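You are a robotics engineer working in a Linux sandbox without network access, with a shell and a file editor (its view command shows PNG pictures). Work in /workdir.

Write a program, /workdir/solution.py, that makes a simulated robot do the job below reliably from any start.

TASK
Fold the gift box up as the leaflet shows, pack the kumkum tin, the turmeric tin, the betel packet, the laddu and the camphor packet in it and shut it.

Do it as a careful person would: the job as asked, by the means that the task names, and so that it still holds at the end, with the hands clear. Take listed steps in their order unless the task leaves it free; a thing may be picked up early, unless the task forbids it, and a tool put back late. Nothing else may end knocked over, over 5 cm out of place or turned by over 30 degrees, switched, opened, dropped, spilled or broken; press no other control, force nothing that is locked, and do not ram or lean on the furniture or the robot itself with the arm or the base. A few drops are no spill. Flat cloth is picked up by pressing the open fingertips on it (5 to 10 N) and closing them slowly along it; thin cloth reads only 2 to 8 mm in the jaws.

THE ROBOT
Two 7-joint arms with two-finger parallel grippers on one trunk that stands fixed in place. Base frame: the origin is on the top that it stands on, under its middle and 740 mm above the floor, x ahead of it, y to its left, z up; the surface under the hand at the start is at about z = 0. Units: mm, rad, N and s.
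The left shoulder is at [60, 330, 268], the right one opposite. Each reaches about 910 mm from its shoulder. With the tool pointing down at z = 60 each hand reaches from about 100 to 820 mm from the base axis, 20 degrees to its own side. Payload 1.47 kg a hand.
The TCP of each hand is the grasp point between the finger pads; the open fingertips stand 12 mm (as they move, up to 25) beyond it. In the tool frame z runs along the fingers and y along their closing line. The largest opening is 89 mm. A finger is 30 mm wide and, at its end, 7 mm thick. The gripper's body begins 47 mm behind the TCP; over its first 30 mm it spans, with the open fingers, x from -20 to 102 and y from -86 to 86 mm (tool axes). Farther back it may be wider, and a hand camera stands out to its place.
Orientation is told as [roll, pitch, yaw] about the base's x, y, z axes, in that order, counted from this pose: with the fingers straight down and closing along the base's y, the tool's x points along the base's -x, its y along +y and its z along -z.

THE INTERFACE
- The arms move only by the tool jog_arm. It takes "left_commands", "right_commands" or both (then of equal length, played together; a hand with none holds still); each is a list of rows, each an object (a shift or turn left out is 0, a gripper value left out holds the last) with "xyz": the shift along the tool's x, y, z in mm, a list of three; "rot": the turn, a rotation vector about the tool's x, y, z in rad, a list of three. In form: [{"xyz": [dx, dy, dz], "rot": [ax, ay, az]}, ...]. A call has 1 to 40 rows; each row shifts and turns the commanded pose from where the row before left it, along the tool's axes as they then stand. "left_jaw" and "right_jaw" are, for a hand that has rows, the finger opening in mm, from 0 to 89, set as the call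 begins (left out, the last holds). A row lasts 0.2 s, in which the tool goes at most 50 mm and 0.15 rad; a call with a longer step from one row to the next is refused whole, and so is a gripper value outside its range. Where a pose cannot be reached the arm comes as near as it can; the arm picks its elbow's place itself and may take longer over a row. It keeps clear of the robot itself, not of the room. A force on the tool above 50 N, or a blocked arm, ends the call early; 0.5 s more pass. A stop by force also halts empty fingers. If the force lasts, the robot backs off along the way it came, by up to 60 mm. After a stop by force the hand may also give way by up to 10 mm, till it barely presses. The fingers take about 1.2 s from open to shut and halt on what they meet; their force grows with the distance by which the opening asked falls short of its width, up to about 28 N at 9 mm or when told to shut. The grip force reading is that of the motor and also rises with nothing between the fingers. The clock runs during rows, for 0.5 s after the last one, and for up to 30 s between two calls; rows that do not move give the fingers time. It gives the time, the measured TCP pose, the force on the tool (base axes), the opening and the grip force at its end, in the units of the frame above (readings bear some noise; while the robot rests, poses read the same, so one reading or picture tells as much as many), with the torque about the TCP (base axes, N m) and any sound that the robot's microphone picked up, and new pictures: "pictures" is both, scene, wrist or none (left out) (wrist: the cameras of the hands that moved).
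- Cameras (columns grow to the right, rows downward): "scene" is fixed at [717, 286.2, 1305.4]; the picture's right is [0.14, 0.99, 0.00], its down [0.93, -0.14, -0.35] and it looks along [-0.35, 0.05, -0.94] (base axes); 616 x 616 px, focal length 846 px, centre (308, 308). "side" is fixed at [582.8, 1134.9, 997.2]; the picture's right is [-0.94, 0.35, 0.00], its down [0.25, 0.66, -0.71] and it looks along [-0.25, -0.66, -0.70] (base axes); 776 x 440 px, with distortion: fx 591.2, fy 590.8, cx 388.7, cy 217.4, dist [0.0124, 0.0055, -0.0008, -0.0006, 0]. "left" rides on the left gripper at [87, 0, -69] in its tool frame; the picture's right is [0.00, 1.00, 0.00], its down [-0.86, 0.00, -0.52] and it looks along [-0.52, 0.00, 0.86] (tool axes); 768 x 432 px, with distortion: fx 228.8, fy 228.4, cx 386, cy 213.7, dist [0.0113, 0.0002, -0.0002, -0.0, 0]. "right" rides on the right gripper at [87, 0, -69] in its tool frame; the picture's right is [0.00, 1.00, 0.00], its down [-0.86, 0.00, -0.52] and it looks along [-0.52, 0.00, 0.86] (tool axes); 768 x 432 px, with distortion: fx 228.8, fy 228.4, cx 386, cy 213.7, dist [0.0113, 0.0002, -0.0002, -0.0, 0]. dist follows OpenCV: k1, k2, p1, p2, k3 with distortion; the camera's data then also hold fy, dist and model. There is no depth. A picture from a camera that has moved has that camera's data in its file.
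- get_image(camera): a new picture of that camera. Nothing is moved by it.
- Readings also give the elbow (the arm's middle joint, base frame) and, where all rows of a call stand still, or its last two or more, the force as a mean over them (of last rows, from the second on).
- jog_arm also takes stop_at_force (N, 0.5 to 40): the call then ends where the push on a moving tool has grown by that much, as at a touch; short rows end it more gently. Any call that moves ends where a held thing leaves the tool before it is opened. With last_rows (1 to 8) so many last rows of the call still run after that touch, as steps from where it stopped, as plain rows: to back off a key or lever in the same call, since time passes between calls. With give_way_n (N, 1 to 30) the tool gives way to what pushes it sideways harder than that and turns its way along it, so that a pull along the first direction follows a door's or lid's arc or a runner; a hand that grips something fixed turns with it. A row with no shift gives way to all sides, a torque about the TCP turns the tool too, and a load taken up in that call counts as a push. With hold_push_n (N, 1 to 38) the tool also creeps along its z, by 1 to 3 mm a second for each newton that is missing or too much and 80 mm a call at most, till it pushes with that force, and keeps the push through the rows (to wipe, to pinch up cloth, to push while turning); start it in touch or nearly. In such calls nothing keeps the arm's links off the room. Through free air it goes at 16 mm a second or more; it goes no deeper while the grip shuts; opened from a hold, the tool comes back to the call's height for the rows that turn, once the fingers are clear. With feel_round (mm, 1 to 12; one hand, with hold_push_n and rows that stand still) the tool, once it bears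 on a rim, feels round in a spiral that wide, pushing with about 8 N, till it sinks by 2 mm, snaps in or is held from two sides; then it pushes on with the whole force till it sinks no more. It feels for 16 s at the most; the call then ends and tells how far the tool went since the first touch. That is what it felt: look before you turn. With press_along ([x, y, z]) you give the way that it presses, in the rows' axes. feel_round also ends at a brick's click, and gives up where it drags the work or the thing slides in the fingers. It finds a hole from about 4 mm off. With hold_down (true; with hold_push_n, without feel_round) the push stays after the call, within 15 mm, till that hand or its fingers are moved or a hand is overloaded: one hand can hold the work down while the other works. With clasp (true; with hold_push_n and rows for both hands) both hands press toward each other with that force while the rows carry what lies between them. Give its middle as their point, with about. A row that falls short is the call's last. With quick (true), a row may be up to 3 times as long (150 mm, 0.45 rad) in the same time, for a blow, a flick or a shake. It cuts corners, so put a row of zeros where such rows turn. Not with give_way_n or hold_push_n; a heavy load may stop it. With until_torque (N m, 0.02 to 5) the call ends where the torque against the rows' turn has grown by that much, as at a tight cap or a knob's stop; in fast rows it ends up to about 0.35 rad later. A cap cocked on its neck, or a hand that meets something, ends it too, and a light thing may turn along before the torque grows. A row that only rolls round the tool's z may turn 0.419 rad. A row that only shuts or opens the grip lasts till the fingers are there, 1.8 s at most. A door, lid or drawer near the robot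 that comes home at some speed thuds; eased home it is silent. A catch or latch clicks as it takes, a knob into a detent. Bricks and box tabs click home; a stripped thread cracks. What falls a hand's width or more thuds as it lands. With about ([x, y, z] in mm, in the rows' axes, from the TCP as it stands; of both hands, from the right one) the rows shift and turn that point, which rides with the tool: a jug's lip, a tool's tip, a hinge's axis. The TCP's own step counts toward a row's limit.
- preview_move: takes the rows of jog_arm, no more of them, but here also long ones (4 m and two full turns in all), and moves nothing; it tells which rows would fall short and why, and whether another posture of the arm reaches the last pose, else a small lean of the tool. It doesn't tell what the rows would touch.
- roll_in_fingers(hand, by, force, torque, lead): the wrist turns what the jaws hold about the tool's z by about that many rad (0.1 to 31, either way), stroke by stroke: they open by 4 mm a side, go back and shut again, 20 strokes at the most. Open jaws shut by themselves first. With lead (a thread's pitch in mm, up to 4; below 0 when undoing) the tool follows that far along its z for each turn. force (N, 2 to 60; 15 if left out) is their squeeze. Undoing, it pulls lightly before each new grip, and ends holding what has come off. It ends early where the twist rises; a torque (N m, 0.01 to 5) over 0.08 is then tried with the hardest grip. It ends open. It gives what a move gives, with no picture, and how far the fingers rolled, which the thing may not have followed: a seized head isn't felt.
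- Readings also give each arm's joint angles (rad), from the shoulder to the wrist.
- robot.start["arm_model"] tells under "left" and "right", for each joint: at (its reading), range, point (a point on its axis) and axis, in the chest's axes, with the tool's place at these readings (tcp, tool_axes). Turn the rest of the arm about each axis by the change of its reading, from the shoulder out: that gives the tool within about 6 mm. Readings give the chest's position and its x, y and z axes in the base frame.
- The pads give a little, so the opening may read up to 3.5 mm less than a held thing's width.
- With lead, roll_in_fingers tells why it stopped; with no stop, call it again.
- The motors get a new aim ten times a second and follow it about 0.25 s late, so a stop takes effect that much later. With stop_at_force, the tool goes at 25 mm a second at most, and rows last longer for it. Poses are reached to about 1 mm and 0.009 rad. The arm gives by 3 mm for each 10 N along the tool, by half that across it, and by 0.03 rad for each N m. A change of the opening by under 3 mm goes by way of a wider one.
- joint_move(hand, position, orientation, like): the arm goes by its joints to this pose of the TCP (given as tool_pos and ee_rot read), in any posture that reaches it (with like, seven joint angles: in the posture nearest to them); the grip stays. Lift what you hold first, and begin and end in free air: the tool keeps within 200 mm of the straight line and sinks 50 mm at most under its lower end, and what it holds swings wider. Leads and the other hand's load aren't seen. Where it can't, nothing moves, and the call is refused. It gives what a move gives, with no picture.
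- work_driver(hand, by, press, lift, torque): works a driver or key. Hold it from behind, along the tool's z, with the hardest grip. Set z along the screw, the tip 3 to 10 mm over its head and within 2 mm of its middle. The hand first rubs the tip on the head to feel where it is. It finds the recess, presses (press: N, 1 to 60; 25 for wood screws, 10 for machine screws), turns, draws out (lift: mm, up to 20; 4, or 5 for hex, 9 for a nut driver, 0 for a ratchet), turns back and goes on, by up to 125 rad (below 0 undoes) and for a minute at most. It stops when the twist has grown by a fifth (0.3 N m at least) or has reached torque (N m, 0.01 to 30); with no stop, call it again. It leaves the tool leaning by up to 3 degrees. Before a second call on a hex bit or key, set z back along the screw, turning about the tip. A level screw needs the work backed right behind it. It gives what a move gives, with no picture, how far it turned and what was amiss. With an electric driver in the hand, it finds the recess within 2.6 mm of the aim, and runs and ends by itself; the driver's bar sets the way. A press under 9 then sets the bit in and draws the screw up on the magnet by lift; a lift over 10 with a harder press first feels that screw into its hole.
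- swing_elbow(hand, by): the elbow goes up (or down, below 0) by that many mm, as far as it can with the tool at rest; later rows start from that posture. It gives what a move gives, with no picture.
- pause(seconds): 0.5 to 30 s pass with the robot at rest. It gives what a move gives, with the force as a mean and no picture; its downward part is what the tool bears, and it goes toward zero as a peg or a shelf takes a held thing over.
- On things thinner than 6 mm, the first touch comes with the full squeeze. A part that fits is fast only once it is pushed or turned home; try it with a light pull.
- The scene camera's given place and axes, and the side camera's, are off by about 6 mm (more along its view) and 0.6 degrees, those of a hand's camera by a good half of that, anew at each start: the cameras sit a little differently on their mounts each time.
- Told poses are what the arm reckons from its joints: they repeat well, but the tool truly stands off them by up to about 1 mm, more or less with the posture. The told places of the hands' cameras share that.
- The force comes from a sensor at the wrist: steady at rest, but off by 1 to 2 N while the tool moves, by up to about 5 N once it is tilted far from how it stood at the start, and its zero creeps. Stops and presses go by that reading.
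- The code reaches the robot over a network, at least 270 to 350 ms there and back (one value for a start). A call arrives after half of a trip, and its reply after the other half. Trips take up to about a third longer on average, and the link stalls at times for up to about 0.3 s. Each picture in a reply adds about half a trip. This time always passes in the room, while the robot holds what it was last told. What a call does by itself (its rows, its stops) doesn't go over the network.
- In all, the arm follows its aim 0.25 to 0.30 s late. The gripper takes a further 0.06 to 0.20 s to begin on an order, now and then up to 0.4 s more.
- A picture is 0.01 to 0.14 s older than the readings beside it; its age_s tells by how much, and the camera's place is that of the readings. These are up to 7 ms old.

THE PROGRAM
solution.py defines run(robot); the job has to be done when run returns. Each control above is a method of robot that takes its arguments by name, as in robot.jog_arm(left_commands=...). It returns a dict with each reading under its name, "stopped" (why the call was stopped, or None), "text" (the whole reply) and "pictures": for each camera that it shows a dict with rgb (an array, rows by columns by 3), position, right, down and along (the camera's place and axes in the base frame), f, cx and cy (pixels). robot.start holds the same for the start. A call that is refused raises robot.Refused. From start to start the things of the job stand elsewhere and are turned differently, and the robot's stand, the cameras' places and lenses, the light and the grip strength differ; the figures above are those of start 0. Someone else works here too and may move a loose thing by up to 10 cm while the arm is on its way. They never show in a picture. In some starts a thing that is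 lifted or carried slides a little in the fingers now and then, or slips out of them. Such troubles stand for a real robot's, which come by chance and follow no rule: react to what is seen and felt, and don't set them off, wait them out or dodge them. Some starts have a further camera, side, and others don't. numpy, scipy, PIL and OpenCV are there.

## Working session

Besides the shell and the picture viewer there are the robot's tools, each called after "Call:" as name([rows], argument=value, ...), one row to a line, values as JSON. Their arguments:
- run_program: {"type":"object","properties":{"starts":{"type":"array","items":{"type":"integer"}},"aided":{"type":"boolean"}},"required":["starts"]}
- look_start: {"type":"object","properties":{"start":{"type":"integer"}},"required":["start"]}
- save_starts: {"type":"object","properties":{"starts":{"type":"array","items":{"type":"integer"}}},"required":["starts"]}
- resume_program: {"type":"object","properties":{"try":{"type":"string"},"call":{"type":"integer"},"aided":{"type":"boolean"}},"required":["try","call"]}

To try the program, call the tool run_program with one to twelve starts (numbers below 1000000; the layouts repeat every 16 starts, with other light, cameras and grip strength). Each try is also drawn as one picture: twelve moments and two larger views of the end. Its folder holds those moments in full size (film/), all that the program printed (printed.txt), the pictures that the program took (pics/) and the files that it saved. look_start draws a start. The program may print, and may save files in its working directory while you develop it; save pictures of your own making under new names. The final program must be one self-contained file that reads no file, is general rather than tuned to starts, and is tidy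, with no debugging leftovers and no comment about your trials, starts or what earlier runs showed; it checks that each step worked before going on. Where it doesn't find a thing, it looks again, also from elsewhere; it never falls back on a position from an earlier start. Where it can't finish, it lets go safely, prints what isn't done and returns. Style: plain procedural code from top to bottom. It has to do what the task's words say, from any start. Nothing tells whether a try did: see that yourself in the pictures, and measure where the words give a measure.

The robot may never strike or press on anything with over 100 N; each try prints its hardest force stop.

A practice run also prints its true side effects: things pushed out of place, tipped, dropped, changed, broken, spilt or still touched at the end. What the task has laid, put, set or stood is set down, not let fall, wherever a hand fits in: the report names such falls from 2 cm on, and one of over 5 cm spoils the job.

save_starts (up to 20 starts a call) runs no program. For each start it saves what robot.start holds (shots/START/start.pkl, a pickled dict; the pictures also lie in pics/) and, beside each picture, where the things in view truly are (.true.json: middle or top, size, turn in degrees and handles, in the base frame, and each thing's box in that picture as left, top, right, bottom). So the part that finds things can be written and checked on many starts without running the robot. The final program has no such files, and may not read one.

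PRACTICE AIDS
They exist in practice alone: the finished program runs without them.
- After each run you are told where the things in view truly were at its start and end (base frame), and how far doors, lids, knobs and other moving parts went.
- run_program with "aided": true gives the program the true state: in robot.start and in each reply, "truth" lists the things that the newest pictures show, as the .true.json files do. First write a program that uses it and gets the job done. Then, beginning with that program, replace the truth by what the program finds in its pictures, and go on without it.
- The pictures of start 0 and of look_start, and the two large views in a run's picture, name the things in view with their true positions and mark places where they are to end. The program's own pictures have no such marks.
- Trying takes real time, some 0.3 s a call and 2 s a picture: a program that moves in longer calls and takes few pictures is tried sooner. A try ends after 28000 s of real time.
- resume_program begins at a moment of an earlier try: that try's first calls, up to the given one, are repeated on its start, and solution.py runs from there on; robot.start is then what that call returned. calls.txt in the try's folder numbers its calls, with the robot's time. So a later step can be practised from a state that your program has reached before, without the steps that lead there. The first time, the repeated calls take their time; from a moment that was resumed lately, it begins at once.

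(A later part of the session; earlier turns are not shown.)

```bash
cd /workdir; cat src/c_arm.py src/d_move.py
```

```text
# ---------------------------------------------------------------- the arms and the room

BASE = {"left": np.array([60.0, 330.0, 0.0]), "right": np.array([60.0, -330.0, 0.0])}
SIGN = {"left": 1, "right": -1}
SHOULDER_Z, UPPER_ARM, FOREARM, WRIST_OFFSET, HAND_LENGTH = 268.0, 297.7, 351.2, 76.0, 247.0
UPPER_ARM_BEND, FOREARM_BEND = 10.16, 12.75

# Balls that cover a hand (tool frame) and then its arm, from the wrist to the shoulder.
HAND_BALLS = np.array([(0, 0, 8), (0, 42, -55), (0, -42, -55), (82, 0, -72), (0, 0, -110), (0, 0, -180), (0, 0, -247)])
RADII = np.array([16, 32, 32, 25, 46, 46, 50, 48, 48, 58, 56, 66])


def fingertip(opening):
    """How far the fingertips stand beyond the TCP; they swing out as the jaws shut."""
    return np.sqrt(55 ** 2 - (opening / 2 - 8.9) ** 2) - 29.8


def aim(tip, facing, opening=0, lean=0, toward=(0, 0), flank=0):
    """The TCP's pose with the middle of the fingertips at tip and the camera on the facing side.

    The hand leans toward a side. With flank, the point that far to that side of the middle is at tip instead.
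    """
    toward, facing = unit(np.array([*toward, 0.0])), np.array([*facing, 0.0])
    along = unit(-cos(lean) * Z - sin(lean) * toward)
    facing = unit(facing - along * (facing @ along))
    pose = shift(tip - fingertip(opening) * along - flank * (cos(lean) * toward - sin(lean) * Z))
    pose[:3, :3] = np.stack([facing, np.cross(along, facing), along], 1)
    return pose


def posture(hand, poses):
    """The elbow-up joint angles for TCP poses, the wrist's distance from the shoulder, and the arm's balls."""
    facing, along = poses[..., :3, 0], poses[..., :3, 2]
    shoulder = BASE[hand] + SHOULDER_Z * Z
    knuckle = poses[..., :3, 3] - HAND_LENGTH * along - shoulder
    offset = roll_axis = unit(knuckle * (1, 1, 0))
    for _ in range(5):
        offset = unit(offset + unit(roll_axis - dot(roll_axis, along)[..., None] * along))
        wrist = knuckle - WRIST_OFFSET * offset
        outward, span = unit(wrist * (1, 1, 0)), np.linalg.norm(wrist, axis=-1)
        rise = np.arcsin(wrist[..., 2] / span)
        upper = np.degrees(rise + np.arccos(np.clip((UPPER_ARM ** 2 + span ** 2 - FOREARM ** 2) / (2 * UPPER_ARM * span), -1, 1)))
        fore = np.degrees(rise - np.arccos(np.clip((FOREARM ** 2 + span ** 2 - UPPER_ARM ** 2) / (2 * FOREARM * span), -1, 1)))
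        roll_axis = outward * cos(fore - FOREARM_BEND)[..., None] + Z * sin(fore - FOREARM_BEND)[..., None]

    def angle(a, b, axis):
        return np.degrees(np.arctan2(dot(np.cross(a, b), axis), dot(a, b)))

    lift = 90 - upper - UPPER_ARM_BEND
    joints = np.stack([
        -SIGN[hand] * heading(outward), lift, 0 * lift, 90 - fore + FOREARM_BEND - lift,
        SIGN[hand] * angle(np.cross(Z, outward), np.cross(offset, along), -roll_axis),
        np.degrees(np.arctan2(dot(roll_axis, offset), dot(roll_axis, along))),
        SIGN[hand] * angle(offset, facing, -along)], -1)
    elbow = UPPER_ARM * (outward * cos(upper)[..., None] + Z * sin(upper)[..., None])
    arm = shoulder + np.stack([wrist, wrist - 170 * roll_axis, elbow, elbow / 2, 0 * elbow], -2)
    return joints, span, np.concatenate([carried(poses, HAND_BALLS), arm], -2)


def map_room(leaflet, bearing, board, box):
    """Notes the obstacles, where the table surely is, and where walls may be.

    The table spans all that stands on it. Walls may run behind the leaflet and along the table's ends,
    but only some way beyond the robot and the things of the job.
    """
    job.leaflet, job.board = placed(leaflet), placed(board)
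    sheet = rim(rectangle(-LEAFLET_WIDTH / 2, LEAFLET_WIDTH / 2, -LEAFLET_DEPTH / 2, LEAFLET_DEPTH / 2), 25)[0]
    job.leaflet_rim, job.board_rim = carried(job.leaflet, sheet), carried(job.board, rim(BOARD, 25)[0])
    blank = carried(placed(box), rim(rectangle(-90, 90, -140, 240), 25)[0])
    bearings = bearing + np.array([0, 90, 180, 270])
    job.room_axes = np.stack([cos(bearings), sin(bearings), 0 * bearings])
    extents = [(np.array(points) @ job.room_axes).max(0) for points in (job.leaflet_rim, job.board_rim, blank, list(BASE.values()))]
    job.table = np.max(np.array(extents) + [[0], [0], [0], [30]], 0)
    job.walls = np.max(np.array(extents) + [[40] * 4, [200] * 4, [200] * 4, [230, 185, 230, 2000]], 0)


def on_table(points):
    """How far inside the table the outermost of the points lies."""
    return (job.table - points @ job.room_axes).min((-1, -2))


def margins(hand, poses):
    """The arm's room at each pose, in mm: to the limits of its joints, to the robot, to the leaflet and to the walls."""
    joints, span, balls = posture(hand, poses)
    limits = [640 - span, span - 145, 3 * (172 - np.abs(joints[..., 6])), 3 * (160 - np.abs(joints[..., 4])),
              3 * (joints[..., 5] + 10), 3 * (165 - joints[..., 5]), 3 * (150 - np.abs(joints[..., 0]))]
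    own = np.linalg.norm(balls[..., :6, :2] - BASE[hand][:2], axis=-1) - RADII[:6] - 86
    other = np.linalg.norm(balls[..., :2] - BASE[OTHER[hand]][:2], axis=-1) - 75
    shoulder = np.linalg.norm(balls - BASE[OTHER[hand]] - SHOULDER_Z * Z, axis=-1) - 112
    pole = np.linalg.norm(balls[..., :2], axis=-1) - 62
    u, v, z = np.moveaxis((balls - job.leaflet[:3, 3]) @ job.leaflet[:3, :3], -1, 0)
    ahead = -(v + LEAFLET_DEPTH / 2) * cos(LEAFLET_TILT) + z * sin(LEAFLET_TILT)
    sheet = np.max([np.abs(u) - LEAFLET_WIDTH / 2, ahead, z - LEAFLET_HEIGHT], 0)
    walls = (job.walls - balls @ job.room_axes).min(-1)
    robot = np.minimum(own.min(-1), (np.min([other, shoulder, pole], 0) - RADII).min(-1))
    return np.array([np.min(limits, 0), robot, (sheet - RADII).min(-1), (walls - RADII).min(-1)])


def leeway(hand, poses):
    return margins(hand, poses).min(0)


def gap_between(balls, other_balls, skip=0):
    """The least gap between two arms; the first skip balls of the one are not held against those of the other."""
    gaps = np.linalg.norm(balls[..., :, None, :] - other_balls[..., None, :, :], axis=-1) - RADII[:, None] - RADII
    gaps[..., :skip, :skip] = np.inf
    return gaps.min((-1, -2))


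# ---------------------------------------------------------------- moving the hands

UPRIGHT = np.diag([-1.0, 1.0, -1.0])
STILL = {"xyz": [0, 0, 0]}
PARKING_HEIGHT = 330


def note(reply):
    job.readings.update(reply)
    job.clicks += sum(line.count("click") for line in reply["text"].splitlines() if "heard" in line)


def reading(hand, what):
    return np.array(job.readings[f"{hand}_{what}"], float)


def measured(hand):
    pose = shift(reading(hand, "tool_pos"))
    pose[:3, :3] = Rotation.from_euler("xyz", reading(hand, "ee_rot")).as_matrix() @ UPRIGHT
    return pose


def difference(start, end):
    """The shift and the rotation vector (rad) from one pose to another, in the first one's axes."""
    step = np.linalg.inv(start) @ end
    return step[:3, 3], Rotation.from_matrix(step[:3, :3]).as_rotvec()


def subdivided(start, poses, pace):
    """The poses with so many between them that no row is longer than pace."""
    path = [start]
    for end in poses:
        start = path[-1]
        offset, rotation = difference(start, end)
        count = int(max(np.linalg.norm(offset) / pace, np.linalg.norm(rotation) / 0.148)) + 1
        path += [start @ shift(offset * k / count) @ turn(rotation, np.degrees(np.linalg.norm(rotation)) * k / count)
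                 for k in range(1, count + 1)]
    return path[1:]


def jog(hand, poses, jaw=None, pace=45, rest=0, holding=False, **options):
    """Moves a hand through poses and lets it rest for some rows. With holding, a slip is a failure."""
    path = subdivided(job.aims[hand], poses, pace)
    path += (path[-1:] or [job.aims[hand]]) * rest
    if jaw is not None:
        options[f"{hand}_jaw"] = float(np.clip(jaw, 0, 89))
    reply = None
    while path:
        part, path = path[:40], path[40:]
        steps = [difference(a, b) for a, b in zip([job.aims[hand]] + part, part)]
        options[f"{hand}_commands"] = [{"xyz": offset.tolist(), "rot": rotation.tolist()} for offset, rotation in steps]
        reply = job.robot.jog_arm(**options)
        note(reply)
        here, stop, force = measured(hand), reply["stopped"], np.linalg.norm(reading(hand, "contact_force"))
        lag, twist = map(np.linalg.norm, difference(here, part[-1]))
        short = "out of reach" in reply["text"] and (lag > 7 + 0.8 * force or twist > 0.2)
        drifted = force < 2 and (lag > 2.5 or twist > 0.03)
        job.aims[hand] = here if stop or short or drifted else part[-1]
        if not stop and not short:
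            continue
        if stop and "as much as was asked" in stop:
            break
        if holding or not stop or "held thing left" not in stop:
            raise Stuck(f"the {hand} hand stopped short: {stop or 'out of reach'}")
        nearest = np.argmin([np.abs((pose - here)[:3] * (100, 100, 100, 1)).sum() for pose in part])
        path = subdivided(here, part[nearest + 1:] + path, pace)
    return reply


def work(hand, poses, **options):
    """Jogs through poses that are given in the box frame."""
    return jog(hand, [placed(job.spot) @ pose for pose in poses], **options)


def in_box(hand):
    """The hand's measured pose in the box frame."""
    return np.linalg.inv(placed(job.spot)) @ measured(hand)


def aim_in_box(hand):
    return np.linalg.inv(placed(job.spot)) @ job.aims[hand]


def touch_down(hand, depth, force=3):
    """Lowers the hand slowly till it touches something, and tells whether it did."""
    return bool(jog(hand, [shift(-depth * Z) @ job.aims[hand]], pace=1.2, stop_at_force=force)["stopped"])


def raised(pose, height):
    """The pose lifted, if need be, till the whole hand is above this height."""
    lowest = (carried(pose, HAND_BALLS)[:, 2] - RADII[:len(HAND_BALLS)]).min()
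    return shift(Z * max(height - lowest, 0)) @ pose


def rise(hand, jaw=None, height=None):
    """Takes the hand straight up, by default well above the box."""
    jog(hand, [raised(job.aims[hand], height or travel_height())], jaw=jaw)


def travel_height():
    return 60 + max(50, *(panel[:, 2].max() for panel in panel_corners(job.folds)))


def polar(hand, pose):
    """A pose as the arm takes it: the wrist's radius, bearing and height, the hand's tilt, and its roll."""
    along = pose[:3, 2]
    tilt = unit(np.cross(-Z, along)) * np.degrees(np.arccos(min(-along[2], 1)))
    wrist = pose[:3, 3] - HAND_LENGTH * along - BASE[hand]
    roll = heading(turn(tilt, -np.linalg.norm(tilt))[:3, :3] @ pose[:3, 0]) - heading(wrist)
    return np.array([np.hypot(*wrist[:2]), heading(wrist), wrist[2], *tilt[:2], wrap(roll)])


def unpolar(hand, values):
    radius, bearing, height, *tilt, roll = values
    pose = turn((*tilt, 0), np.hypot(*tilt)) @ turn(Z, bearing + roll) @ turn(X, 180)
    return shift(BASE[hand] + (radius * cos(bearing), radius * sin(bearing), height)) @ pose @ shift(HAND_LENGTH * Z)


def sweep(hand, start, end, count=12):
    """The poses that the hand goes through when the arm swings from one pose to another."""
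    return np.array([unpolar(hand, values) for values in np.linspace(polar(hand, start), polar(hand, end), count + 1)[1:]])


def swing(hand, pose):
    """Takes the hand to a pose by the arm's joints, elbow up; where that is refused, by rows."""
    start = job.aims[hand]
    for end in sweep(hand, start, pose, int(abs(polar(hand, pose)[1] - polar(hand, start)[1]) / 75) + 1):
        try:
            reply = job.robot.joint_move(
                hand=hand, position=end[:3, 3].tolist(), like=np.radians(posture(hand, end)[0]).tolist(),
                orientation=Rotation.from_matrix(end[:3, :3] @ UPRIGHT).as_euler("xyz").tolist())
        except job.robot.Refused:
            jog(hand, sweep(hand, job.aims[hand], end))
            continue
        note(reply)
        job.aims[hand] = measured(hand) if reply["stopped"] else end
        if reply["stopped"]:
            raise Stuck(f"the {hand} arm stopped on its way: {reply['stopped']}")


def passage(hand, end, heed_other=True):
    """The poses to swing by on the way to a pose, going higher or nearer where needed, and all poses passed."""
    start = raised(job.aims[hand], travel_height())
    other = posture(OTHER[hand], job.aims[OTHER[hand]])[2]
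    best = (-np.inf,)
    for height, radius in ((0, 0), (0, 330), (220, 0), (220, 330), (330, 0), (330, 330), (400, 300)):
        stops = [start, raised(start, height), raised(end, height), end]
        if radius:
            middle = (polar(hand, stops[1]) + polar(hand, stops[2])) / 2
            stops.insert(2, unpolar(hand, (radius, *middle[1:])))
        path = np.concatenate([sweep(hand, a, b) for a, b in zip(stops, stops[1:])])
        balls = posture(hand, path)[2]
        room = np.vstack([margins(hand, path), gap_between(balls, other) * heed_other]).T
        run = np.linalg.norm(np.diff(balls, axis=0, prepend=balls[:1]), axis=-1).max(1, keepdims=True).cumsum(0)
        wanted = np.minimum(np.minimum(room[0] + run / 6, room[-1] + (run[-1] - run) / 6), (8, 12, 55, 15, 20 * heed_other))
        lack = np.minimum((room - wanted).min(0) + 3, 0).sum()
        best = max(best, (lack, [b for a, b in zip(stops, stops[1:]) if not np.allclose(a, b, atol=0.01)], path), key=lambda b: b[0])
        if lack == 0:
            break
    return best[1:]


def travel(hand, pose, jaw=None):
    """Takes the hand up and over to the place above a pose."""
    if jaw is not None or job.aims[hand][2, 3] < raised(job.aims[hand], travel_height())[2, 3] - 1:
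        rise(hand, jaw)
    for stop in passage(hand, raised(pose, travel_height()))[0]:
        swing(hand, stop)


def make_room(hand, poses):
    """Parks the other hand, if it is low or near where this one is about to go."""
    idle = OTHER[hand]
    path = passage(hand, raised(poses[0], travel_height()), heed_other=False)[1]
    busy = posture(hand, np.concatenate([path[::2], poses]))[2]
    now = polar(idle, job.aims[idle])
    places = [(radius, bearing * SIGN[idle], PARKING_HEIGHT + HAND_LENGTH, 0, 0, np.clip(now[5], -130, 130))
              for radius in (250, 330) for bearing in range(-30, 121, 15)]
    places = np.array([job.aims[idle]] + [unpolar(idle, place) for place in places])
    gaps = gap_between(posture(idle, places)[2][:, None], busy).min(1)
    if gaps[0] > 70 and places[0, 2, 3] > PARKING_HEIGHT - 40:
        return
    effort = np.linalg.norm(places[:, :3, 3] - places[0, :3, 3], axis=1)
    merit = 3 * np.minimum(gaps, 160) + 10 * np.minimum(leeway(idle, places), 35) - 0.3 * effort
    travel(idle, places[1 + merit[1:].argmax()])
```

```bash
cd /workdir; cat src/e_plan.py src/f_look.py src/z_run.py dev2/hook.py dev2/build.sh
```

```text
# ---------------------------------------------------------------- where the box can be worked on

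BOTH = (1, -1)
CELL = np.array([15, 15, 7.5])
ENOUGH, ROOMY, TOO_TIGHT = 10, 35, -25  # leeways
SETBACK = 12  # the leeway that a way loses each time it fails
REGRIP, CARRY_HEIGHT = 500, 260  # a new grip is worth 500 mm of sliding
POSTS, POST_RADII = np.array([*BASE.values(), (0, 0, 0)]), np.array([65, 65, 55])
FLOOR_RESTS = rectangle(-70, 70, -55, 70)


def way(hand, poses, other_poses=None, rests=(), lifts=None, dislike=0, **choices):
    """One way to do a step.

    It has the hand's key poses in the box frame, the other hand's at the same moments, points that need table
    under them, and the area (x0, x1, y0, y1) in which card is lifted.
    """
    keys = {hand: np.array(poses)}
    if other_poses is not None:
        keys[OTHER[hand]] = np.array(other_poses)
    name = (hand, keys[hand][0].tobytes(), len(poses))
    return SimpleNamespace(hand=hand, keys=keys, rests=[(x, y, 0) for x, y in [*FLOOR_RESTS, *rests]], lifts=lifts,
                           name=name, dislike=dislike + SETBACK * job.setbacks.count(name), **choices)


def way_leeway(choice, spots):
    """The least room that a way has, with the box at each of the spots."""
    boxes = placed(spots)
    least = on_table(carried(boxes, choice.rests)) + 30
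    if choice.lifts:
        posts = carried(np.linalg.inv(boxes), POSTS)[..., :2]
        gaps = np.linalg.norm(posts - np.clip(posts, choice.lifts[::2], choice.lifts[1::2]), axis=-1) - POST_RADII
        least = np.minimum(least, 2 * gaps.min(1) + ENOUGH)
    for keys in zip(*choice.keys.values()):
        live = np.flatnonzero(least > -60)
        poses = {hand: boxes[live] @ key for hand, key in zip(choice.keys, keys)}
        rooms = [np.minimum(leeway(hand, pose), above_board(pose) + ENOUGH) for hand, pose in poses.items()]
        if len(poses) == 2:
            rooms.append(gap_between(*[posture(hand, pose)[2] for hand, pose in poses.items()], skip=len(HAND_BALLS)))
        least[live] = np.min([least[live], *rooms], 0)
    return least - choice.dislike


def above_board(poses):
    """The gap between a hand and the board with what stands on it."""
    balls = np.abs(carried(np.linalg.inv(job.board) @ poses, HAND_BALLS))
    return ((balls - (72, 112, 35)).max(-1) - RADII[:len(HAND_BALLS)]).min(-1)


def best_way(ways):
    """The way that suits the box's spot best, the one nearer to where the hands are if there is room, and its leeway."""
    rooms = np.array([way_leeway(choice, job.spot[None])[0] for choice in ways])
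    effort = [np.abs(polar(choice.hand, placed(job.spot) @ choice.keys[choice.hand][0])
                     - polar(choice.hand, job.aims[choice.hand])) @ (1, 5, 1, 1, 1, 1) / 100 + choice.dislike for choice in ways]
    best = np.argmax(np.minimum(rooms, ROOMY) - effort)
    return ways[best], rooms[best]


def box_gaps(spots):
    """At each spot: the box's gap to what would stop it, to the board, and from its flat parts to the robot's posts."""
    poses = placed(spots)

    def gaps(panels, points):
        mask = np.zeros((500, 500), np.uint8)
        for panel in panels:
            cv2.fillPoly(mask, [np.int32(panel[:, :2] / 2 + 250.5)], 1)
        shape = 2 * (cv2.distanceTransform(1 - mask, cv2.DIST_L2, 5) - cv2.distanceTransform(mask, cv2.DIST_L2, 5))
        return sample(shape, (points[:, :2] - poses[:, None, :2, 3]) @ poses[:, :2, :2] / 2 + 250, 300.0)

    panels = panel_corners(job.folds)
    standing = panels[:1] + [panel for panel in panels if panel[:, 2].max() > 15]
    firm = np.minimum(gaps(panels, job.leaflet_rim).min(1), (gaps(standing, POSTS) - POST_RADII).min(1))
    return firm, gaps(panels, job.board_rim).min(1), (gaps(panels, POSTS) - POST_RADII).min(1)


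def open_cells(lift):
    """A grid of spots about the box's own: the spots it can pass, their places in the grid, and the box's gaps there."""
    first, last = np.int32(((40, -850) - job.spot[:2]) / CELL[:2]), np.int32(((820, 850) - job.spot[:2]) / CELL[:2])
    cells = lattice(*[range(min(a, 0), max(b, 0) + 1) for a, b in zip(first, last)], np.arange(360 / CELL[2]))
    spots = job.spot + cells * CELL
    support = on_table(carried(placed(spots), [(x, y, 0) for x, y in FLOOR_RESTS]))
    cells, spots = [values[support >= min(-10, *support[~cells.any(1)] - 1)] for values in (cells, spots)]
    firm, board, posts = box_gaps(spots)
    here = ~cells.any(1)
    off_board = board >= min(6, *board[here] - 2)
    keep = (firm >= min(6, *firm[here] - 2)) & (off_board | (lift > 0))
    return spots[keep], np.int32(cells[keep]), off_board[keep], np.minimum(firm, board)[keep], posts[keep]


def plan_move(ways, later, grips, lift):
    """Plans moves to a spot that suits one of the ways and, if it can, the later steps too.

    Gives the first move's grip, the spots that it passes, and the leeway at the end of all moves.
    The graph has a layer of spots for the box at rest and one for each grip.
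    """
    spots, cells, off_board, gap, posts = open_cells(lift)
    count, start = len(spots), np.flatnonzero(~cells.any(1))[0]
    cells = cells - cells.min(0) + (1, 1, 0)
    grid = np.full((*(cells.max(0)[:2] + 2), round(360 / CELL[2])), -1)
    grid[tuple(cells.T)] = np.arange(count)
    toll = 1 + np.clip(25 - gap, 0, 25) / 4 + np.clip(10 - posts, 0, 30) / 10
    steps = [(1, 0, 0), (0, 1, 0), (1, 1, 0), (1, -1, 0), (0, 0, 1), (1, 0, 1), (-1, 0, 1), (0, 1, 1), (0, -1, 1)]
    edges = []
    for layer, grip in enumerate(grips, 1):
        pose = grip.keys[grip.hand][-1]
        room = np.min([leeway(grip.hand, shift(Z * z) @ placed(spots) @ pose) for z in {0, lift}], 0)
        usable, cost = np.append(room > 5, False), toll + np.clip(25 - room, 0, 25) / 8
        ends = np.flatnonzero(usable[:-1] & off_board)
        edges.append((ends, layer * count + ends, np.full(len(ends), REGRIP / 2 + 20 * grip.dislike)))
        for step in steps if grip.turns else steps[:4]:
            beside = grid[tuple(((cells + step) % grid.shape).T)]
            pairs = np.flatnonzero(usable[:-1] & usable[beside])
            edges.append((layer * count + pairs, layer * count + beside[pairs], CELL[0] * np.linalg.norm(step) * cost[pairs]))
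    tails, heads, lengths = map(np.concatenate, zip(*edges))
    graph = coo_matrix((lengths, (tails, heads)), ((len(grips) + 1) * count,) * 2).tocsr()
    effort, before = dijkstra(graph, directed=False, indices=start, return_predecessors=True)

    goals = np.argsort(effort[:count])[:np.isfinite(effort[:count]).sum()]
    goals = np.concatenate([goals[:2000], goals[2000::len(goals) // 5000 + 1]])
    room = np.max([way_leeway(choice, spots[goals]) for choice in ways], 0)
    score = effort[goals] + 60 * np.maximum(ENOUGH + 10 - room, 0) + 15 * np.maximum(ROOMY - room, 0) + 150 * (toll[goals] - 1)
    shortlist = np.argsort(score)[:3000]
    for step in later:
        later_room = np.max([way_leeway(choice, spots[goals[shortlist]]) for choice in step], 0)
        score[shortlist] += 25 * np.clip(ENOUGH + 15 - later_room, 0, 30)
    best = shortlist[score[shortlist].argmin()]
    nodes = [goals[best]]
    while nodes[-1] != start:
        nodes.append(before[nodes[-1]])
    if len(nodes) == 1:
        return None, None, room[best]
    layers, route = np.divmod(nodes[-2::-1], count)
    route = spots[route[:np.argmin(layers)]]
    route[:, 2] = np.unwrap(route[:, 2], period=360)
    route[1:-1] = (route[:-2] + route[1:-1] + route[2:]) / 3
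    return grips[layers[0] - 1], route, room[best]


# ---------------------------------------------------------------- keeping track of things

CERTAIN, SURE, UNSURE = 0.85, 0.72, 0.55  # how far the edges seen agree with the box as fitted


def locate(pictures, doubt):
    """The best fit of the box: near where it was, or else anywhere. Hinges in doubt may stand at any listed angle."""
    def fitted(spot):
        folds = dict(job.folds)
        for name, angles in doubt.items():
            folds[name] = max(angles, key=lambda angle: cover(pictures, spot, {**folds, name: angle}) - 4 * abs(angle - job.folds[name]))
        return fit_box(pictures, spot, folds)

    fits = []
    if job.spot is not None:
        fits.append(fitted(job.spot))
        if fits[0].share < CERTAIN:
            fits.append(fitted(search_box(pictures, job.folds, job.spot)))
    if not any(fit.share >= SURE for fit in fits) and (spot := search_box(pictures, job.folds)) is not None:
        corners = np.concatenate(panel_corners(job.folds))
        ends = Y * (corners[:, 1].min() + corners[:, 1].max())
        fits += [fitted(spot), fitted(np.append(carried(placed(spot), [ends])[0, :2], spot[2] + 180))]
    return max(fits, key=lambda fit: fit.hits, default=None)


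def look(*hands, doubt={}, pictures=()):
    """Looks at the box from above and from these hands, and notes its spot and its folds."""
    fit = locate([*pictures, *(take(name) for name in ("scene", *hands))], doubt)
    if fit is None or fit.share < UNSURE:
        raise Stuck("the box cannot be made out")
    job.spot, job.folds = fit.spot, fit.folds
    if pictures and fit.share >= SURE:
        job.mounts, job.mount_weight = fit.mounts, fit.mount_weight
    return fit


def try_camera(hand):
    """Learns how a hand's camera sits on its mount, by looking at the box with the hand rolled both ways."""
    home, pictures = job.aims[hand], [take(hand)]
    values = polar(hand, home)
    for side in BOTH:
        for roll in (90, 70, 50, 30):
            pose = turn(Z, side * roll, home[:3, 3]) @ home
            if abs(values[5] + side * roll) < 165 and leeway(hand, sweep(hand, home, pose)).min() > ENOUGH:
                swing(hand, pose)
                pictures.append(take(hand))
                break
    swing(hand, home)
    if look(pictures=pictures).share >= SURE:
        job.untried_cameras.remove(hand)


def survey():
    """Finds the leaflet, the board and the blank, looking about with both hands till all three are clear."""
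    pictures = [prepared(name, job.robot.start["pictures"][name]) for name in CAMERAS]
    for roll in (0, 110, -110, None):
        (leaflet, leaflet_score), (board, board_score), fit = find_leaflet(pictures), find_board(pictures), locate(pictures, {})
        if roll is None or (leaflet_score > 1.2 and board_score > 1.2 and fit and fit.share > SURE):
            break
        for hand in HANDS:
            rise(hand, height=PARKING_HEIGHT)
            swing(hand, unpolar(hand, (250, -35 * SIGN[hand], PARKING_HEIGHT + HAND_LENGTH, 0, 0, roll * SIGN[hand])))
            pictures.append(take(hand))
        pictures.append(take("scene"))
    if leaflet is None or board is None or fit is None:
        raise Stuck("the leaflet, the board or the box cannot be found")
    job.spot = fit.spot
    map_room(leaflet, find_room_bearing(pictures[0], leaflet), board, job.spot)


# ---------------------------------------------------------------- the job

MOST_SETBACKS = 4


def next_step():
    """By what has been seen: the step that is due, its ways, the ways of the steps to come, and the hinges it turns."""
    folds = job.folds
    flat = [s for s in BOTH if folds["side", s] < HALF_UP]
    low = [s for s in BOTH if s not in flat and ("side", s) not in job.done]
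    ears = [name for name in HINGES if name[0] == "ear" and folds[name] < 60]
    if low:
        return crease_side, crease_ways(low), [lift_ways([s]) for s in flat] + [front_ways()], SIDE_DOUBT
    if flat:
        return lift_side, lift_ways(flat), [crease_ways([s]) for s in flat] + [front_ways()] * (len(flat) == 1), SIDE_DOUBT
    if ears:
        return fold_ear, ear_ways(ears), [ear_ways([ear]) for ear in ears] + [front_ways()], dict.fromkeys(ears, (0, 30, 83))
    if folds["front"] < 16:
        return tip_forward, tip_forward_ways(), [front_ways()], {"front": range(0, 41, 4)}
    if "front" not in job.done:
        return fold_front, front_ways(), [], FRONT_DOUBT
    if folds["back"] < 9:
        return tip_back, tip_back_ways(), [lid_ways()], {"back": range(0, 31, 3)}
    if "wings" not in job.done:
        return fold_lid, lid_ways(), [shut_ways()], LID_DOUBT
    if "lid" not in job.done:
        return shut_lid, shut_ways(), [], SHUT_DOUBT
    return None


def free_hands():
    """Opens what the hands hold and lifts them; where the arm cannot go straight up, it goes up and outward."""
    for hand in HANDS:
        job.aims[hand], width = measured(hand), reading(hand, "grip_width")
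        if raised(job.aims[hand], travel_height() - 10)[2, 3] == job.aims[hand][2, 3]:
            continue
        try:
            let_go(hand, width + 25 if width > 0.5 else 0)
        except Stuck:
            radius, bearing, *_, roll = polar(hand, job.aims[hand])
            upright = unpolar(hand, (np.clip(radius, 280, 550), bearing, HAND_LENGTH, 0, 0, np.clip(roll, -150, 150)))
            jog(hand, [raised(upright, travel_height())])


def do_steps():
    """Does one step after another. After a failure it frees the hands, looks how things stand and goes on from there."""
    while step := next_step():
        action, ways, later, doubt = step
        try:
            action(prepare(ways, later))
        except Stuck as trouble:
            job.setbacks.append(job.way and job.way.name)
            if len(job.setbacks) > MOST_SETBACKS:
                raise
            print(f"Trying again, as {trouble}.")
            free_hands()
            look(*HANDS, doubt=doubt)


def run(robot):
    job.robot, job.readings = robot, dict(robot.start)
    job.aims = {hand: measured(hand) for hand in HANDS}
    job.mounts, job.mount_weight, job.untried_cameras = np.zeros(len(MOUNT_SPREAD)), np.diag(MOUNT_SPREAD ** -2.0), set(HANDS)
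    job.spot, job.folds, job.done = None, dict.fromkeys(HINGES, 0.0), set()
    job.way, job.setbacks, job.clicks = None, [], 0
    try:
        survey()
        do_steps()
    except Stuck as trouble:
        print(f"Not done: {trouble}.")
        free_hands()


# ======== development hook
import pickle, time, sys, traceback, os
np.set_printoptions(precision=1, suppress=True, linewidth=220)
DEV = SimpleNamespace(n=0, pic=0, truth={}, seen=set(), looks=[], verbose=True, t=0, watch=None)
TN = {"front": "front wall", "top": "wall top", "inner": "inner wall", "back": "back wall", "lid": "lid", "flap": "lid flap"}
for s_ in BOTH:
    w_ = "right" if s_ > 0 else "left"
    TN["side", s_], TN["wing", s_] = w_ + " side", w_ + " lid wing"
    for t_ in BOTH:
        TN["ear", s_, t_] = w_ + (" back" if t_ > 0 else " front") + " ear"
def short(n): return n[:2] if isinstance(n, str) else n[0][0] + "".join("+" if v > 0 else "-" for v in n[1:])
def dev_truth(r):
    t = r.get("truth")
    if t:
        for x in (t["things"] if isinstance(t, dict) else t):
            DEV.truth[x["name"]] = x; DEV.seen.add(x["name"])
class Spy:
    def __init__(s, robot): s.r, s.start, s.Refused = robot, robot.start, robot.Refused; dev_truth(robot.start)
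    def __getattr__(s, name):
        def call(**k):
            DEV.n += 1
            try: r = getattr(s.r, name)(**k)
            except s.Refused as e:
                print(DEV.n, "REFUSED", name, str(e)[:200]); raise
            dev_truth(r); DEV.t = r.get("time_s", DEV.t)
            if name in ("jog_arm", "joint_move"):
                h = k.get("hand") or ("left" if "left_commands" in k else "right")
                P = shift(r[h + "_tool_pos"]); P[:3, :3] = Rotation.from_euler("xyz", r[h + "_ee_rot"]).as_matrix() @ UPRIGHT
                B = np.linalg.inv(placed(job.spot)) if job.spot is not None else np.eye(4); w = r[h + "_grip_width"]
                extra = [l[:110] for l in r["text"].split("\n") if "heard" in l or "reach" in l or "would" in l]
                fr = [f.name for f in traceback.extract_stack()[:-1] if f.name not in ("jog", "work", "call", "<module>")][-2:]
                if DEV.watch and name == "jog_arm":
                    for cam in DEV.watch[0]:
                        DEV.n += 1; dev_truth(s.r.get_image(camera=OTHER[h] if cam == "other" else h if cam == "own" else cam))
                    extra.append(" ".join("%s=%.0f" % (short(n), DEV.truth["gift box " + TN[n]]["now"]) for n in DEV.watch[1] if "gift box " + TN[n] in DEV.seen))
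                    extra.append(str((B @ [*DEV.truth["gift box"]["centre"], 1])[:3])); DEV.seen = set()
                print(" ", DEV.n, "%.0fs" % DEV.t, h[0], "/".join(fr), "tip", (B @ P @ [0, 0, fingertip(w), 1])[:3], "F", B[:3, :3] @ r[h + "_contact_force"], "w", w, "g", r[h + "_gripper_force"], (r["stopped"] or "")[:60], *extra)
                DEV.last = r
            return r
        return call
_look, _locate, _prepare, _move_box, _run, _map_room, _plan_move = look, locate, prepare, move_box, run, map_room, plan_move
def true_state():
    g = DEV.truth.get("gift box")
    if not g: return None, {}
    return np.array([*g["centre"][:2], g["yaw"]]), {n: DEV.truth["gift box " + v]["now"] for n, v in TN.items() if "gift box " + v in DEV.seen}
def locate(pictures, doubt):
    t0 = time.process_time(); fit = _locate(pictures, doubt); ts, tf = true_state()
    DEV.looks.append(dict(pictures=[{k: (cv2.imencode(".png", v)[1] if k == "rgb" else v) for k, v in p.items() if k not in ("red", "green", "yellow", "light")} for p in pictures],
                          doubt=doubt, spot=job.spot, folds=dict(job.folds), mounts=job.mounts, weight=job.mount_weight, truth=(ts, tf), n=DEV.n, things=dict(DEV.truth)))
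    if fit is not None:
        err = "" if ts is None else "err %s" % np.append((fit.spot[:2] - ts[:2]) @ placed(ts)[:2, :2], wrap(fit.spot[2] - ts[2]))
        print("LOOK", DEV.n, [p["name"][0] for p in pictures], fit.spot, err, "share %.2f hits %d cpu %.1f" % (fit.share, fit.hits, time.process_time() - t0),
              " ".join("%s=%.0f" % (short(n), v) + ("/%.0f" % tf[n] if n in tf else "") for n, v in fit.folds.items() if abs(v) > 3 or abs(tf.get(n, 0)) > 3))
    DEV.seen = set()
    return fit
def plan_move(ways, later, grips, lift):
    t0 = time.process_time(); g, route, room = _plan_move(ways, later, grips, lift)
    print("PLAN lift", lift, "room %.0f cpu %.1f" % (room, time.process_time() - t0), g and (g.hand, g.at, getattr(g, "s", 0), getattr(g, "facing", 0), len(route), route[0], route[-1]))
    return g, route, room
def prepare(ways, later=()):
    state = {k: v for k, v in vars(job).items() if k not in ("robot", "readings")}
    pickle.dump(state, open("state_%d.pkl" % DEV.n, "wb")); print("STATE", DEV.n, "%.0fs" % DEV.t, next_step()[0].__name__)
    c = _prepare(ways, later)
    print("WAY", DEV.n, "room %.0f" % way_leeway(c, job.spot[None])[0], {k: v for k, v in vars(c).items() if k not in ("keys", "rests", "lifts", "prop", "name")})
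    return c
def map_room(*a):
    print("ROOM", *a); _map_room(*a)
def run(robot):
    try: (main if "main" in globals() else _run)(Spy(robot))
    finally: pickle.dump(DEV.looks, open("looks.pkl", "wb")); print("END", DEV.n, "%.0fs" % DEV.t)
def restore(robot, state):
    vars(job).update(pickle.loads(state)); job.robot = robot
    job.readings = dict(robot.start) if "left_tool_pos" in robot.start else robot.pause(seconds=0.5)
#!/bin/bash
# build.sh            -> final; build.sh dev [extra.py [state.pkl]] -> with hook
cd /workdir; cat src/*.py > solution.py
if [ "$1" = dev ]; then cat dev2/hook.py >> solution.py; fi
if [ -n "$3" ]; then python3 -c "import sys;print('STATE =',repr(open(sys.argv[1],'rb').read()))" $3 >> solution.py; fi
if [ -n "$2" ]; then cat $2 >> solution.py; fi
python3 -m py_compile solution.py && wc -l solution.py
```

```bash
cd /workdir; cat src/g_fold.py
```

```text
# ---------------------------------------------------------------- taking hold of the box and moving it

def on_side(s, y, facing, out, z, opening=CARD, lean=0, flank=0):
    """A pose at side s, so far out from its hinge, the hand leaning over the floor."""
    return aim((s * (SIDE_X + out), y, z), (0, facing), opening, lean, (-s, 0), flank)


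def on_front(x, facing, out=-3.5, z=20, opening=10, lean=0, flank=0):
    """A pose at the front wall, so far out from its hinge, the hand leaning over the floor."""
    return aim((x, -WALL_Y - out, z), (facing, 0), opening, lean, (0, 1), flank)


def pinch(hand, poses, what, least=0.5, most=7, pace=5, rest=3):
    """Shuts the jaws while going through poses, and checks that they hold what they should."""
    work(hand, poses, jaw=0, pace=pace, rest=rest)
    if not least < reading(hand, "grip_width") < most:
        jog(hand, [], rest=3)
    if not least < reading(hand, "grip_width") < most:
        raise Stuck(f"the {hand} hand missed {what}")


def let_go(hand, opening=40):
    jog(hand, [], jaw=opening, rest=2)
    rise(hand)


def pinch_side(hand, s, y, facing, z=18):
    """Takes a side deep between the fingers, which stands it upright."""
    reach = WALL_H * cos(job.folds["side", s])
    opening, low = max(reach + 30, 42), np.interp(reach, (10, 45), (z, 9))
    work(hand, [raised(on_side(s, y, facing, reach / 2 + 2, 0), 75)], jaw=opening)
    work(hand, [on_side(s, y, facing, reach / 2 + 2, low, opening)], pace=30)
    pinch(hand, [on_side(s, y, facing, 0, low + 1), on_side(s, y, facing, 0, z)], "a side")
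    job.folds["side", s] = max(job.folds["side", s], 50)


def pinch_front(hand, x, facing, out=-3.5, opening=40):
    """Takes the finished front wall between the fingers, which also draws the box under them."""
    work(hand, [raised(on_front(x, facing, out), 75)], jaw=opening)
    work(hand, [on_front(x, facing, out)], pace=30)
    pinch(hand, [on_front(x, facing)], "the front wall", 6, 13, pace=3)


def press_down(hand, pose, force, above=75):
    """Sets the fingertips down at a pose and leaves them pressing with about that force."""
    work(hand, [raised(pose, above), shift(5 * Z) @ pose])
    if not touch_down(hand, 13):
        raise Stuck(f"the {hand} hand found nothing to press on")
    for _ in range(6):
        lack = force - reading(hand, "contact_force")[2]
        if lack < 3:
            return
        jog(hand, [shift(-Z * min(6, lack / 2.2)) @ job.aims[hand]], pace=3, rest=1)
    raise Stuck(f"the {hand} hand could not press firmly")


def box_grips():
    """The ways to take hold of the box as it now is; the flat blank can only be drawn along under the fingertips."""
    grips = []
    for hand in HANDS:
        for facing in BOTH:
            grips += [way(hand, [on_side(s, 0, facing, 0, 18)], at="side", s=s, facing=facing, turns=True)
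                      for s in BOTH if job.folds["side", s] >= HALF_UP]
            if "front" in job.done:
                grips.append(way(hand, [on_front(0, facing)], at="front", facing=facing, turns=True))
    return grips or [way(hand, [aim((0, 0, CARD), facing)], at="floor", turns=False)
                     for hand in HANDS for facing in ((1, 0), (-1, 0), (0, 1), (0, -1))]


def move_box(grip, route, lift):
    """Takes the box by a grip and slides it along the route, or carries it at a height."""
    hand = grip.hand
    if grip.at == "side":
        pinch_side(hand, grip.s, 0, grip.facing)
    elif grip.at == "front":
        pinch_front(hand, 0, grip.facing)
    else:
        jog(hand, [], jaw=0, rest=1)
        press_down(hand, grip.keys[hand][0], 12)
    hold = aim_in_box(hand)
    path = [shift(lift * Z) @ placed(spot) @ hold for spot in (job.spot, *route[1:])]
    jog(hand, [*path, placed(route[-1]) @ hold], pace=25, holding=grip.at != "floor")
    job.spot = route[-1]
    let_go(hand, 0 if grip.at == "floor" else 36)
    look(hand)


def approach(choice):
    """Brings a way's hand above the box for a close look, and tells whether the box is where it was."""
    keys, before, job.way = placed(job.spot) @ choice.keys[choice.hand], job.spot, choice
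    make_room(choice.hand, keys)
    travel(choice.hand, keys[0])
    if choice.hand in job.untried_cameras:
        try_camera(choice.hand)
    look(choice.hand)
    return np.linalg.norm(job.spot[:2] - before[:2]) < 15 and abs(wrap(job.spot[2] - before[2])) < 5


def prepare(ways, later=()):
    """Moves the box till one of the ways has room, and gives that way with its hand above the box."""
    for _ in range(10):
        choice, room = best_way(ways)
        grip = None
        if room < ENOUGH:
            grips, lift = box_grips(), 0
            grip, route, reached = plan_move(ways, later, grips, lift)
            if reached < 0 and "front" not in job.done and grips[0].at == "side":
                carry = plan_move(ways, later, grips, CARRY_HEIGHT)
                if carry[2] > reached + 10:
                    (grip, route, reached), lift = carry, CARRY_HEIGHT
        if grip:
            if approach(grip):
                move_box(grip, route, lift)
        elif room < TOO_TIGHT:
            break
        elif approach(choice):
            return choice
    raise Stuck("there is no room to work on the box")


# ---------------------------------------------------------------- the sides and their ears

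HALF_UP, STANDING = 42, 76  # angles of a side
SIDE_DOUBT = {("side", s): range(0, 97, 6) for s in BOTH}


def lift_ways(sides):
    return [way(hand, [on_side(s, y, facing, 12, 0, 89), on_side(s, y, facing, 60, 0), on_side(s, y, facing, 6, 15, 75, 23),
                       on_side(s, y, facing, 22, 38, 12, 40), on_side(s, y, facing, 0, 110)],
                rests=[(s * 150, y)], lifts=(*sorted((s * 100, s * 153)), -118, 118), dislike=abs(y) / 5, s=s, y=y, facing=facing)
            for hand in HANDS for s in sides for facing in BOTH for y in (0, 25, -25)]


def prise_side(choice, jaw):
    """One finger pins the floor while the other catches the side's edge and prises it up a little."""
    hand = choice.hand

    def heel(out, z, opening, lean):
        return on_side(choice.s, choice.y, choice.facing, out - 33.5, z, opening, lean, opening / 2)

    jog(hand, [], jaw=89, rest=1)
    press_down(hand, heel(0, CARD, 89, -2.2), 15, above=25)
    level = aim_in_box(hand)[2, 3] - heel(0, 0, 89, -2.2)[2, 3]
    work(hand, [heel(2, level, 84, -2.2)], jaw=73, rest=2)
    work(hand, [heel(5, level - 1 - lean / 10, 79 - lean / 5, lean) for lean in np.linspace(-1, 10, 15)])
    work(hand, [heel(5 + (73 - jaw) * part, level - 2 - 1.3 * part, 77 + (jaw - 75) * part, 10 + 12 * part)
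                for part in np.linspace(0, 1, 15)], jaw=jaw, rest=5)
    work(hand, [heel(2, 10, 89, 16), heel(0, 35, 89, 0)], jaw=89, rest=1)
    job.folds["side", choice.s] = max(job.folds["side", choice.s] + 3, 6)
    look(hand)


def gather_side(choice):
    """Shuts the fingers over a side that is off the table, so that it rises between them; tells whether it did."""
    def over_side(out, z, opening):
        return on_side(choice.s, choice.y, choice.facing, out, z, opening)

    hand, opening = choice.hand, WALL_H + 12
    jog(hand, [], jaw=opening, rest=1)
    press_down(hand, over_side(25, CARD, opening), 11, above=40)
    level = aim_in_box(hand)[2, 3] - over_side(25, 0, opening)[2, 3]
    work(hand, [over_side(28, level + 2, 52)], jaw=0, rest=2)
    work(hand, [over_side(38, 15, 12)], pace=5)
    return 1 < reading(hand, "grip_width") < 30


def lift_side(choice):
    """Works a side off the table and bends it half up."""
    hand, s = choice.hand, choice.s
    for _ in range(3):
        for jaw in (70, 67, 64):
            if job.folds["side", s] < 17:
                prise_side(choice, jaw)
        if gather_side(choice):
            break
        let_go(hand, 89)
        look(hand)
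        job.folds["side", s] = min(job.folds["side", s], 10)
    else:
        raise Stuck("a side would not come off the table")
    gap = reading(hand, "grip_width")
    tips, slope = carried(in_box(hand), [Z * fingertip(gap)])[0], 0.3
    for _ in range(20):
        slope = np.arcsin(np.clip((tips[2] + gap * np.tan(slope) - CARD) / WALL_H, 0, 0.8))
    hinge, hold = (tips[0] + s * (gap / 2 - WALL_H * np.cos(slope)) * (gap > 7), 0, CARD / 2), aim_in_box(hand)
    work(hand, [turn(-s * Y, angle, hinge) @ hold for angle in range(8, 41, 8)], rest=5)
    jog(hand, [], jaw=70, rest=2)
    clear = on_side(s, choice.y, choice.facing, 25, 60, 70)
    work(hand, [clear, raised(clear, travel_height())])
    job.folds["side", s] = 48
    look(hand, doubt=SIDE_DOUBT)
    if job.folds["side", s] < HALF_UP:
        raise Stuck("a side sank back")


def crease_path(s, facing):
    return [turn(-s * Y, angle, (s * SIDE_X, 0, CARD / 2)) @ on_side(s, 0, facing, 0, 18) for angle in np.linspace(0, 56, 8)]


def crease_ways(sides):
    return [way(hand, crease_path(s, facing)[::7] + [on_side(s, 0, facing, 20, 10)], s=s, facing=facing)
            for hand in HANDS for s in sides for facing in BOTH]


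def crease_side(choice):
    """Bends a side well past upright, so that it stays standing."""
    hand, s, path = choice.hand, choice.s, crease_path(choice.s, choice.facing)
    pinch_side(hand, s, 0, choice.facing)
    work(hand, path[1:], rest=28, holding=True)
    work(hand, path[-2::-1])
    let_go(hand)
    job.folds["side", s] = 84
    look(hand, doubt=SIDE_DOUBT)
    if job.folds["side", s] < STANDING:
        raise Stuck("a side does not stand up")
    job.done.add(("side", s))


def ear_path(s, t, facing, angles):
    hinge = (s * SIDE_X, t * 61, 0)
    return [turn(Z, s * t * angle, hinge) @ on_side(s, t * 97, facing, 0, 27) for angle in angles]


def ear_ways(ears):
    return [way(hand, ear_path(s, t, facing, (0, 30, 60, 90, 125, 155)), s=s, t=t, facing=facing)
            for hand in HANDS for _, s, t in ears for facing in BOTH]


def fold_ear(choice):
    """Rolls an ear in and well past square, bearing down a little so that the box does not spin with it."""
    hand, s, t = choice.hand, choice.s, choice.t
    hinge, start = (s * SIDE_X, t * 61, 0), ear_path(s, t, choice.facing, [0])[0]
    beside = shift(X * s * 12) @ start
    work(hand, [raised(beside, 75)], jaw=70)
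    work(hand, [beside], pace=30)
    pinch(hand, [start], "an ear", pace=3)
    work(hand, [turn(t * X, 2, hinge) @ pose for pose in ear_path(s, t, choice.facing, np.linspace(0, 155, 20))], rest=15, holding=True)
    work(hand, ear_path(s, t, choice.facing, np.linspace(148, 90, 8)))
    let_go(hand, 30)
    box = placed(job.spot) @ turn(Z, s * t * 7, hinge)
    job.spot, job.folds["ear", s, t] = np.array([*box[:2, 3], heading(box[:3, 0])]), 83
    look(hand, doubt={("ear", s, t): (0, 30, 83)})
    if job.folds["ear", s, t] < 60:
        raise Stuck("an ear did not stay in")
```

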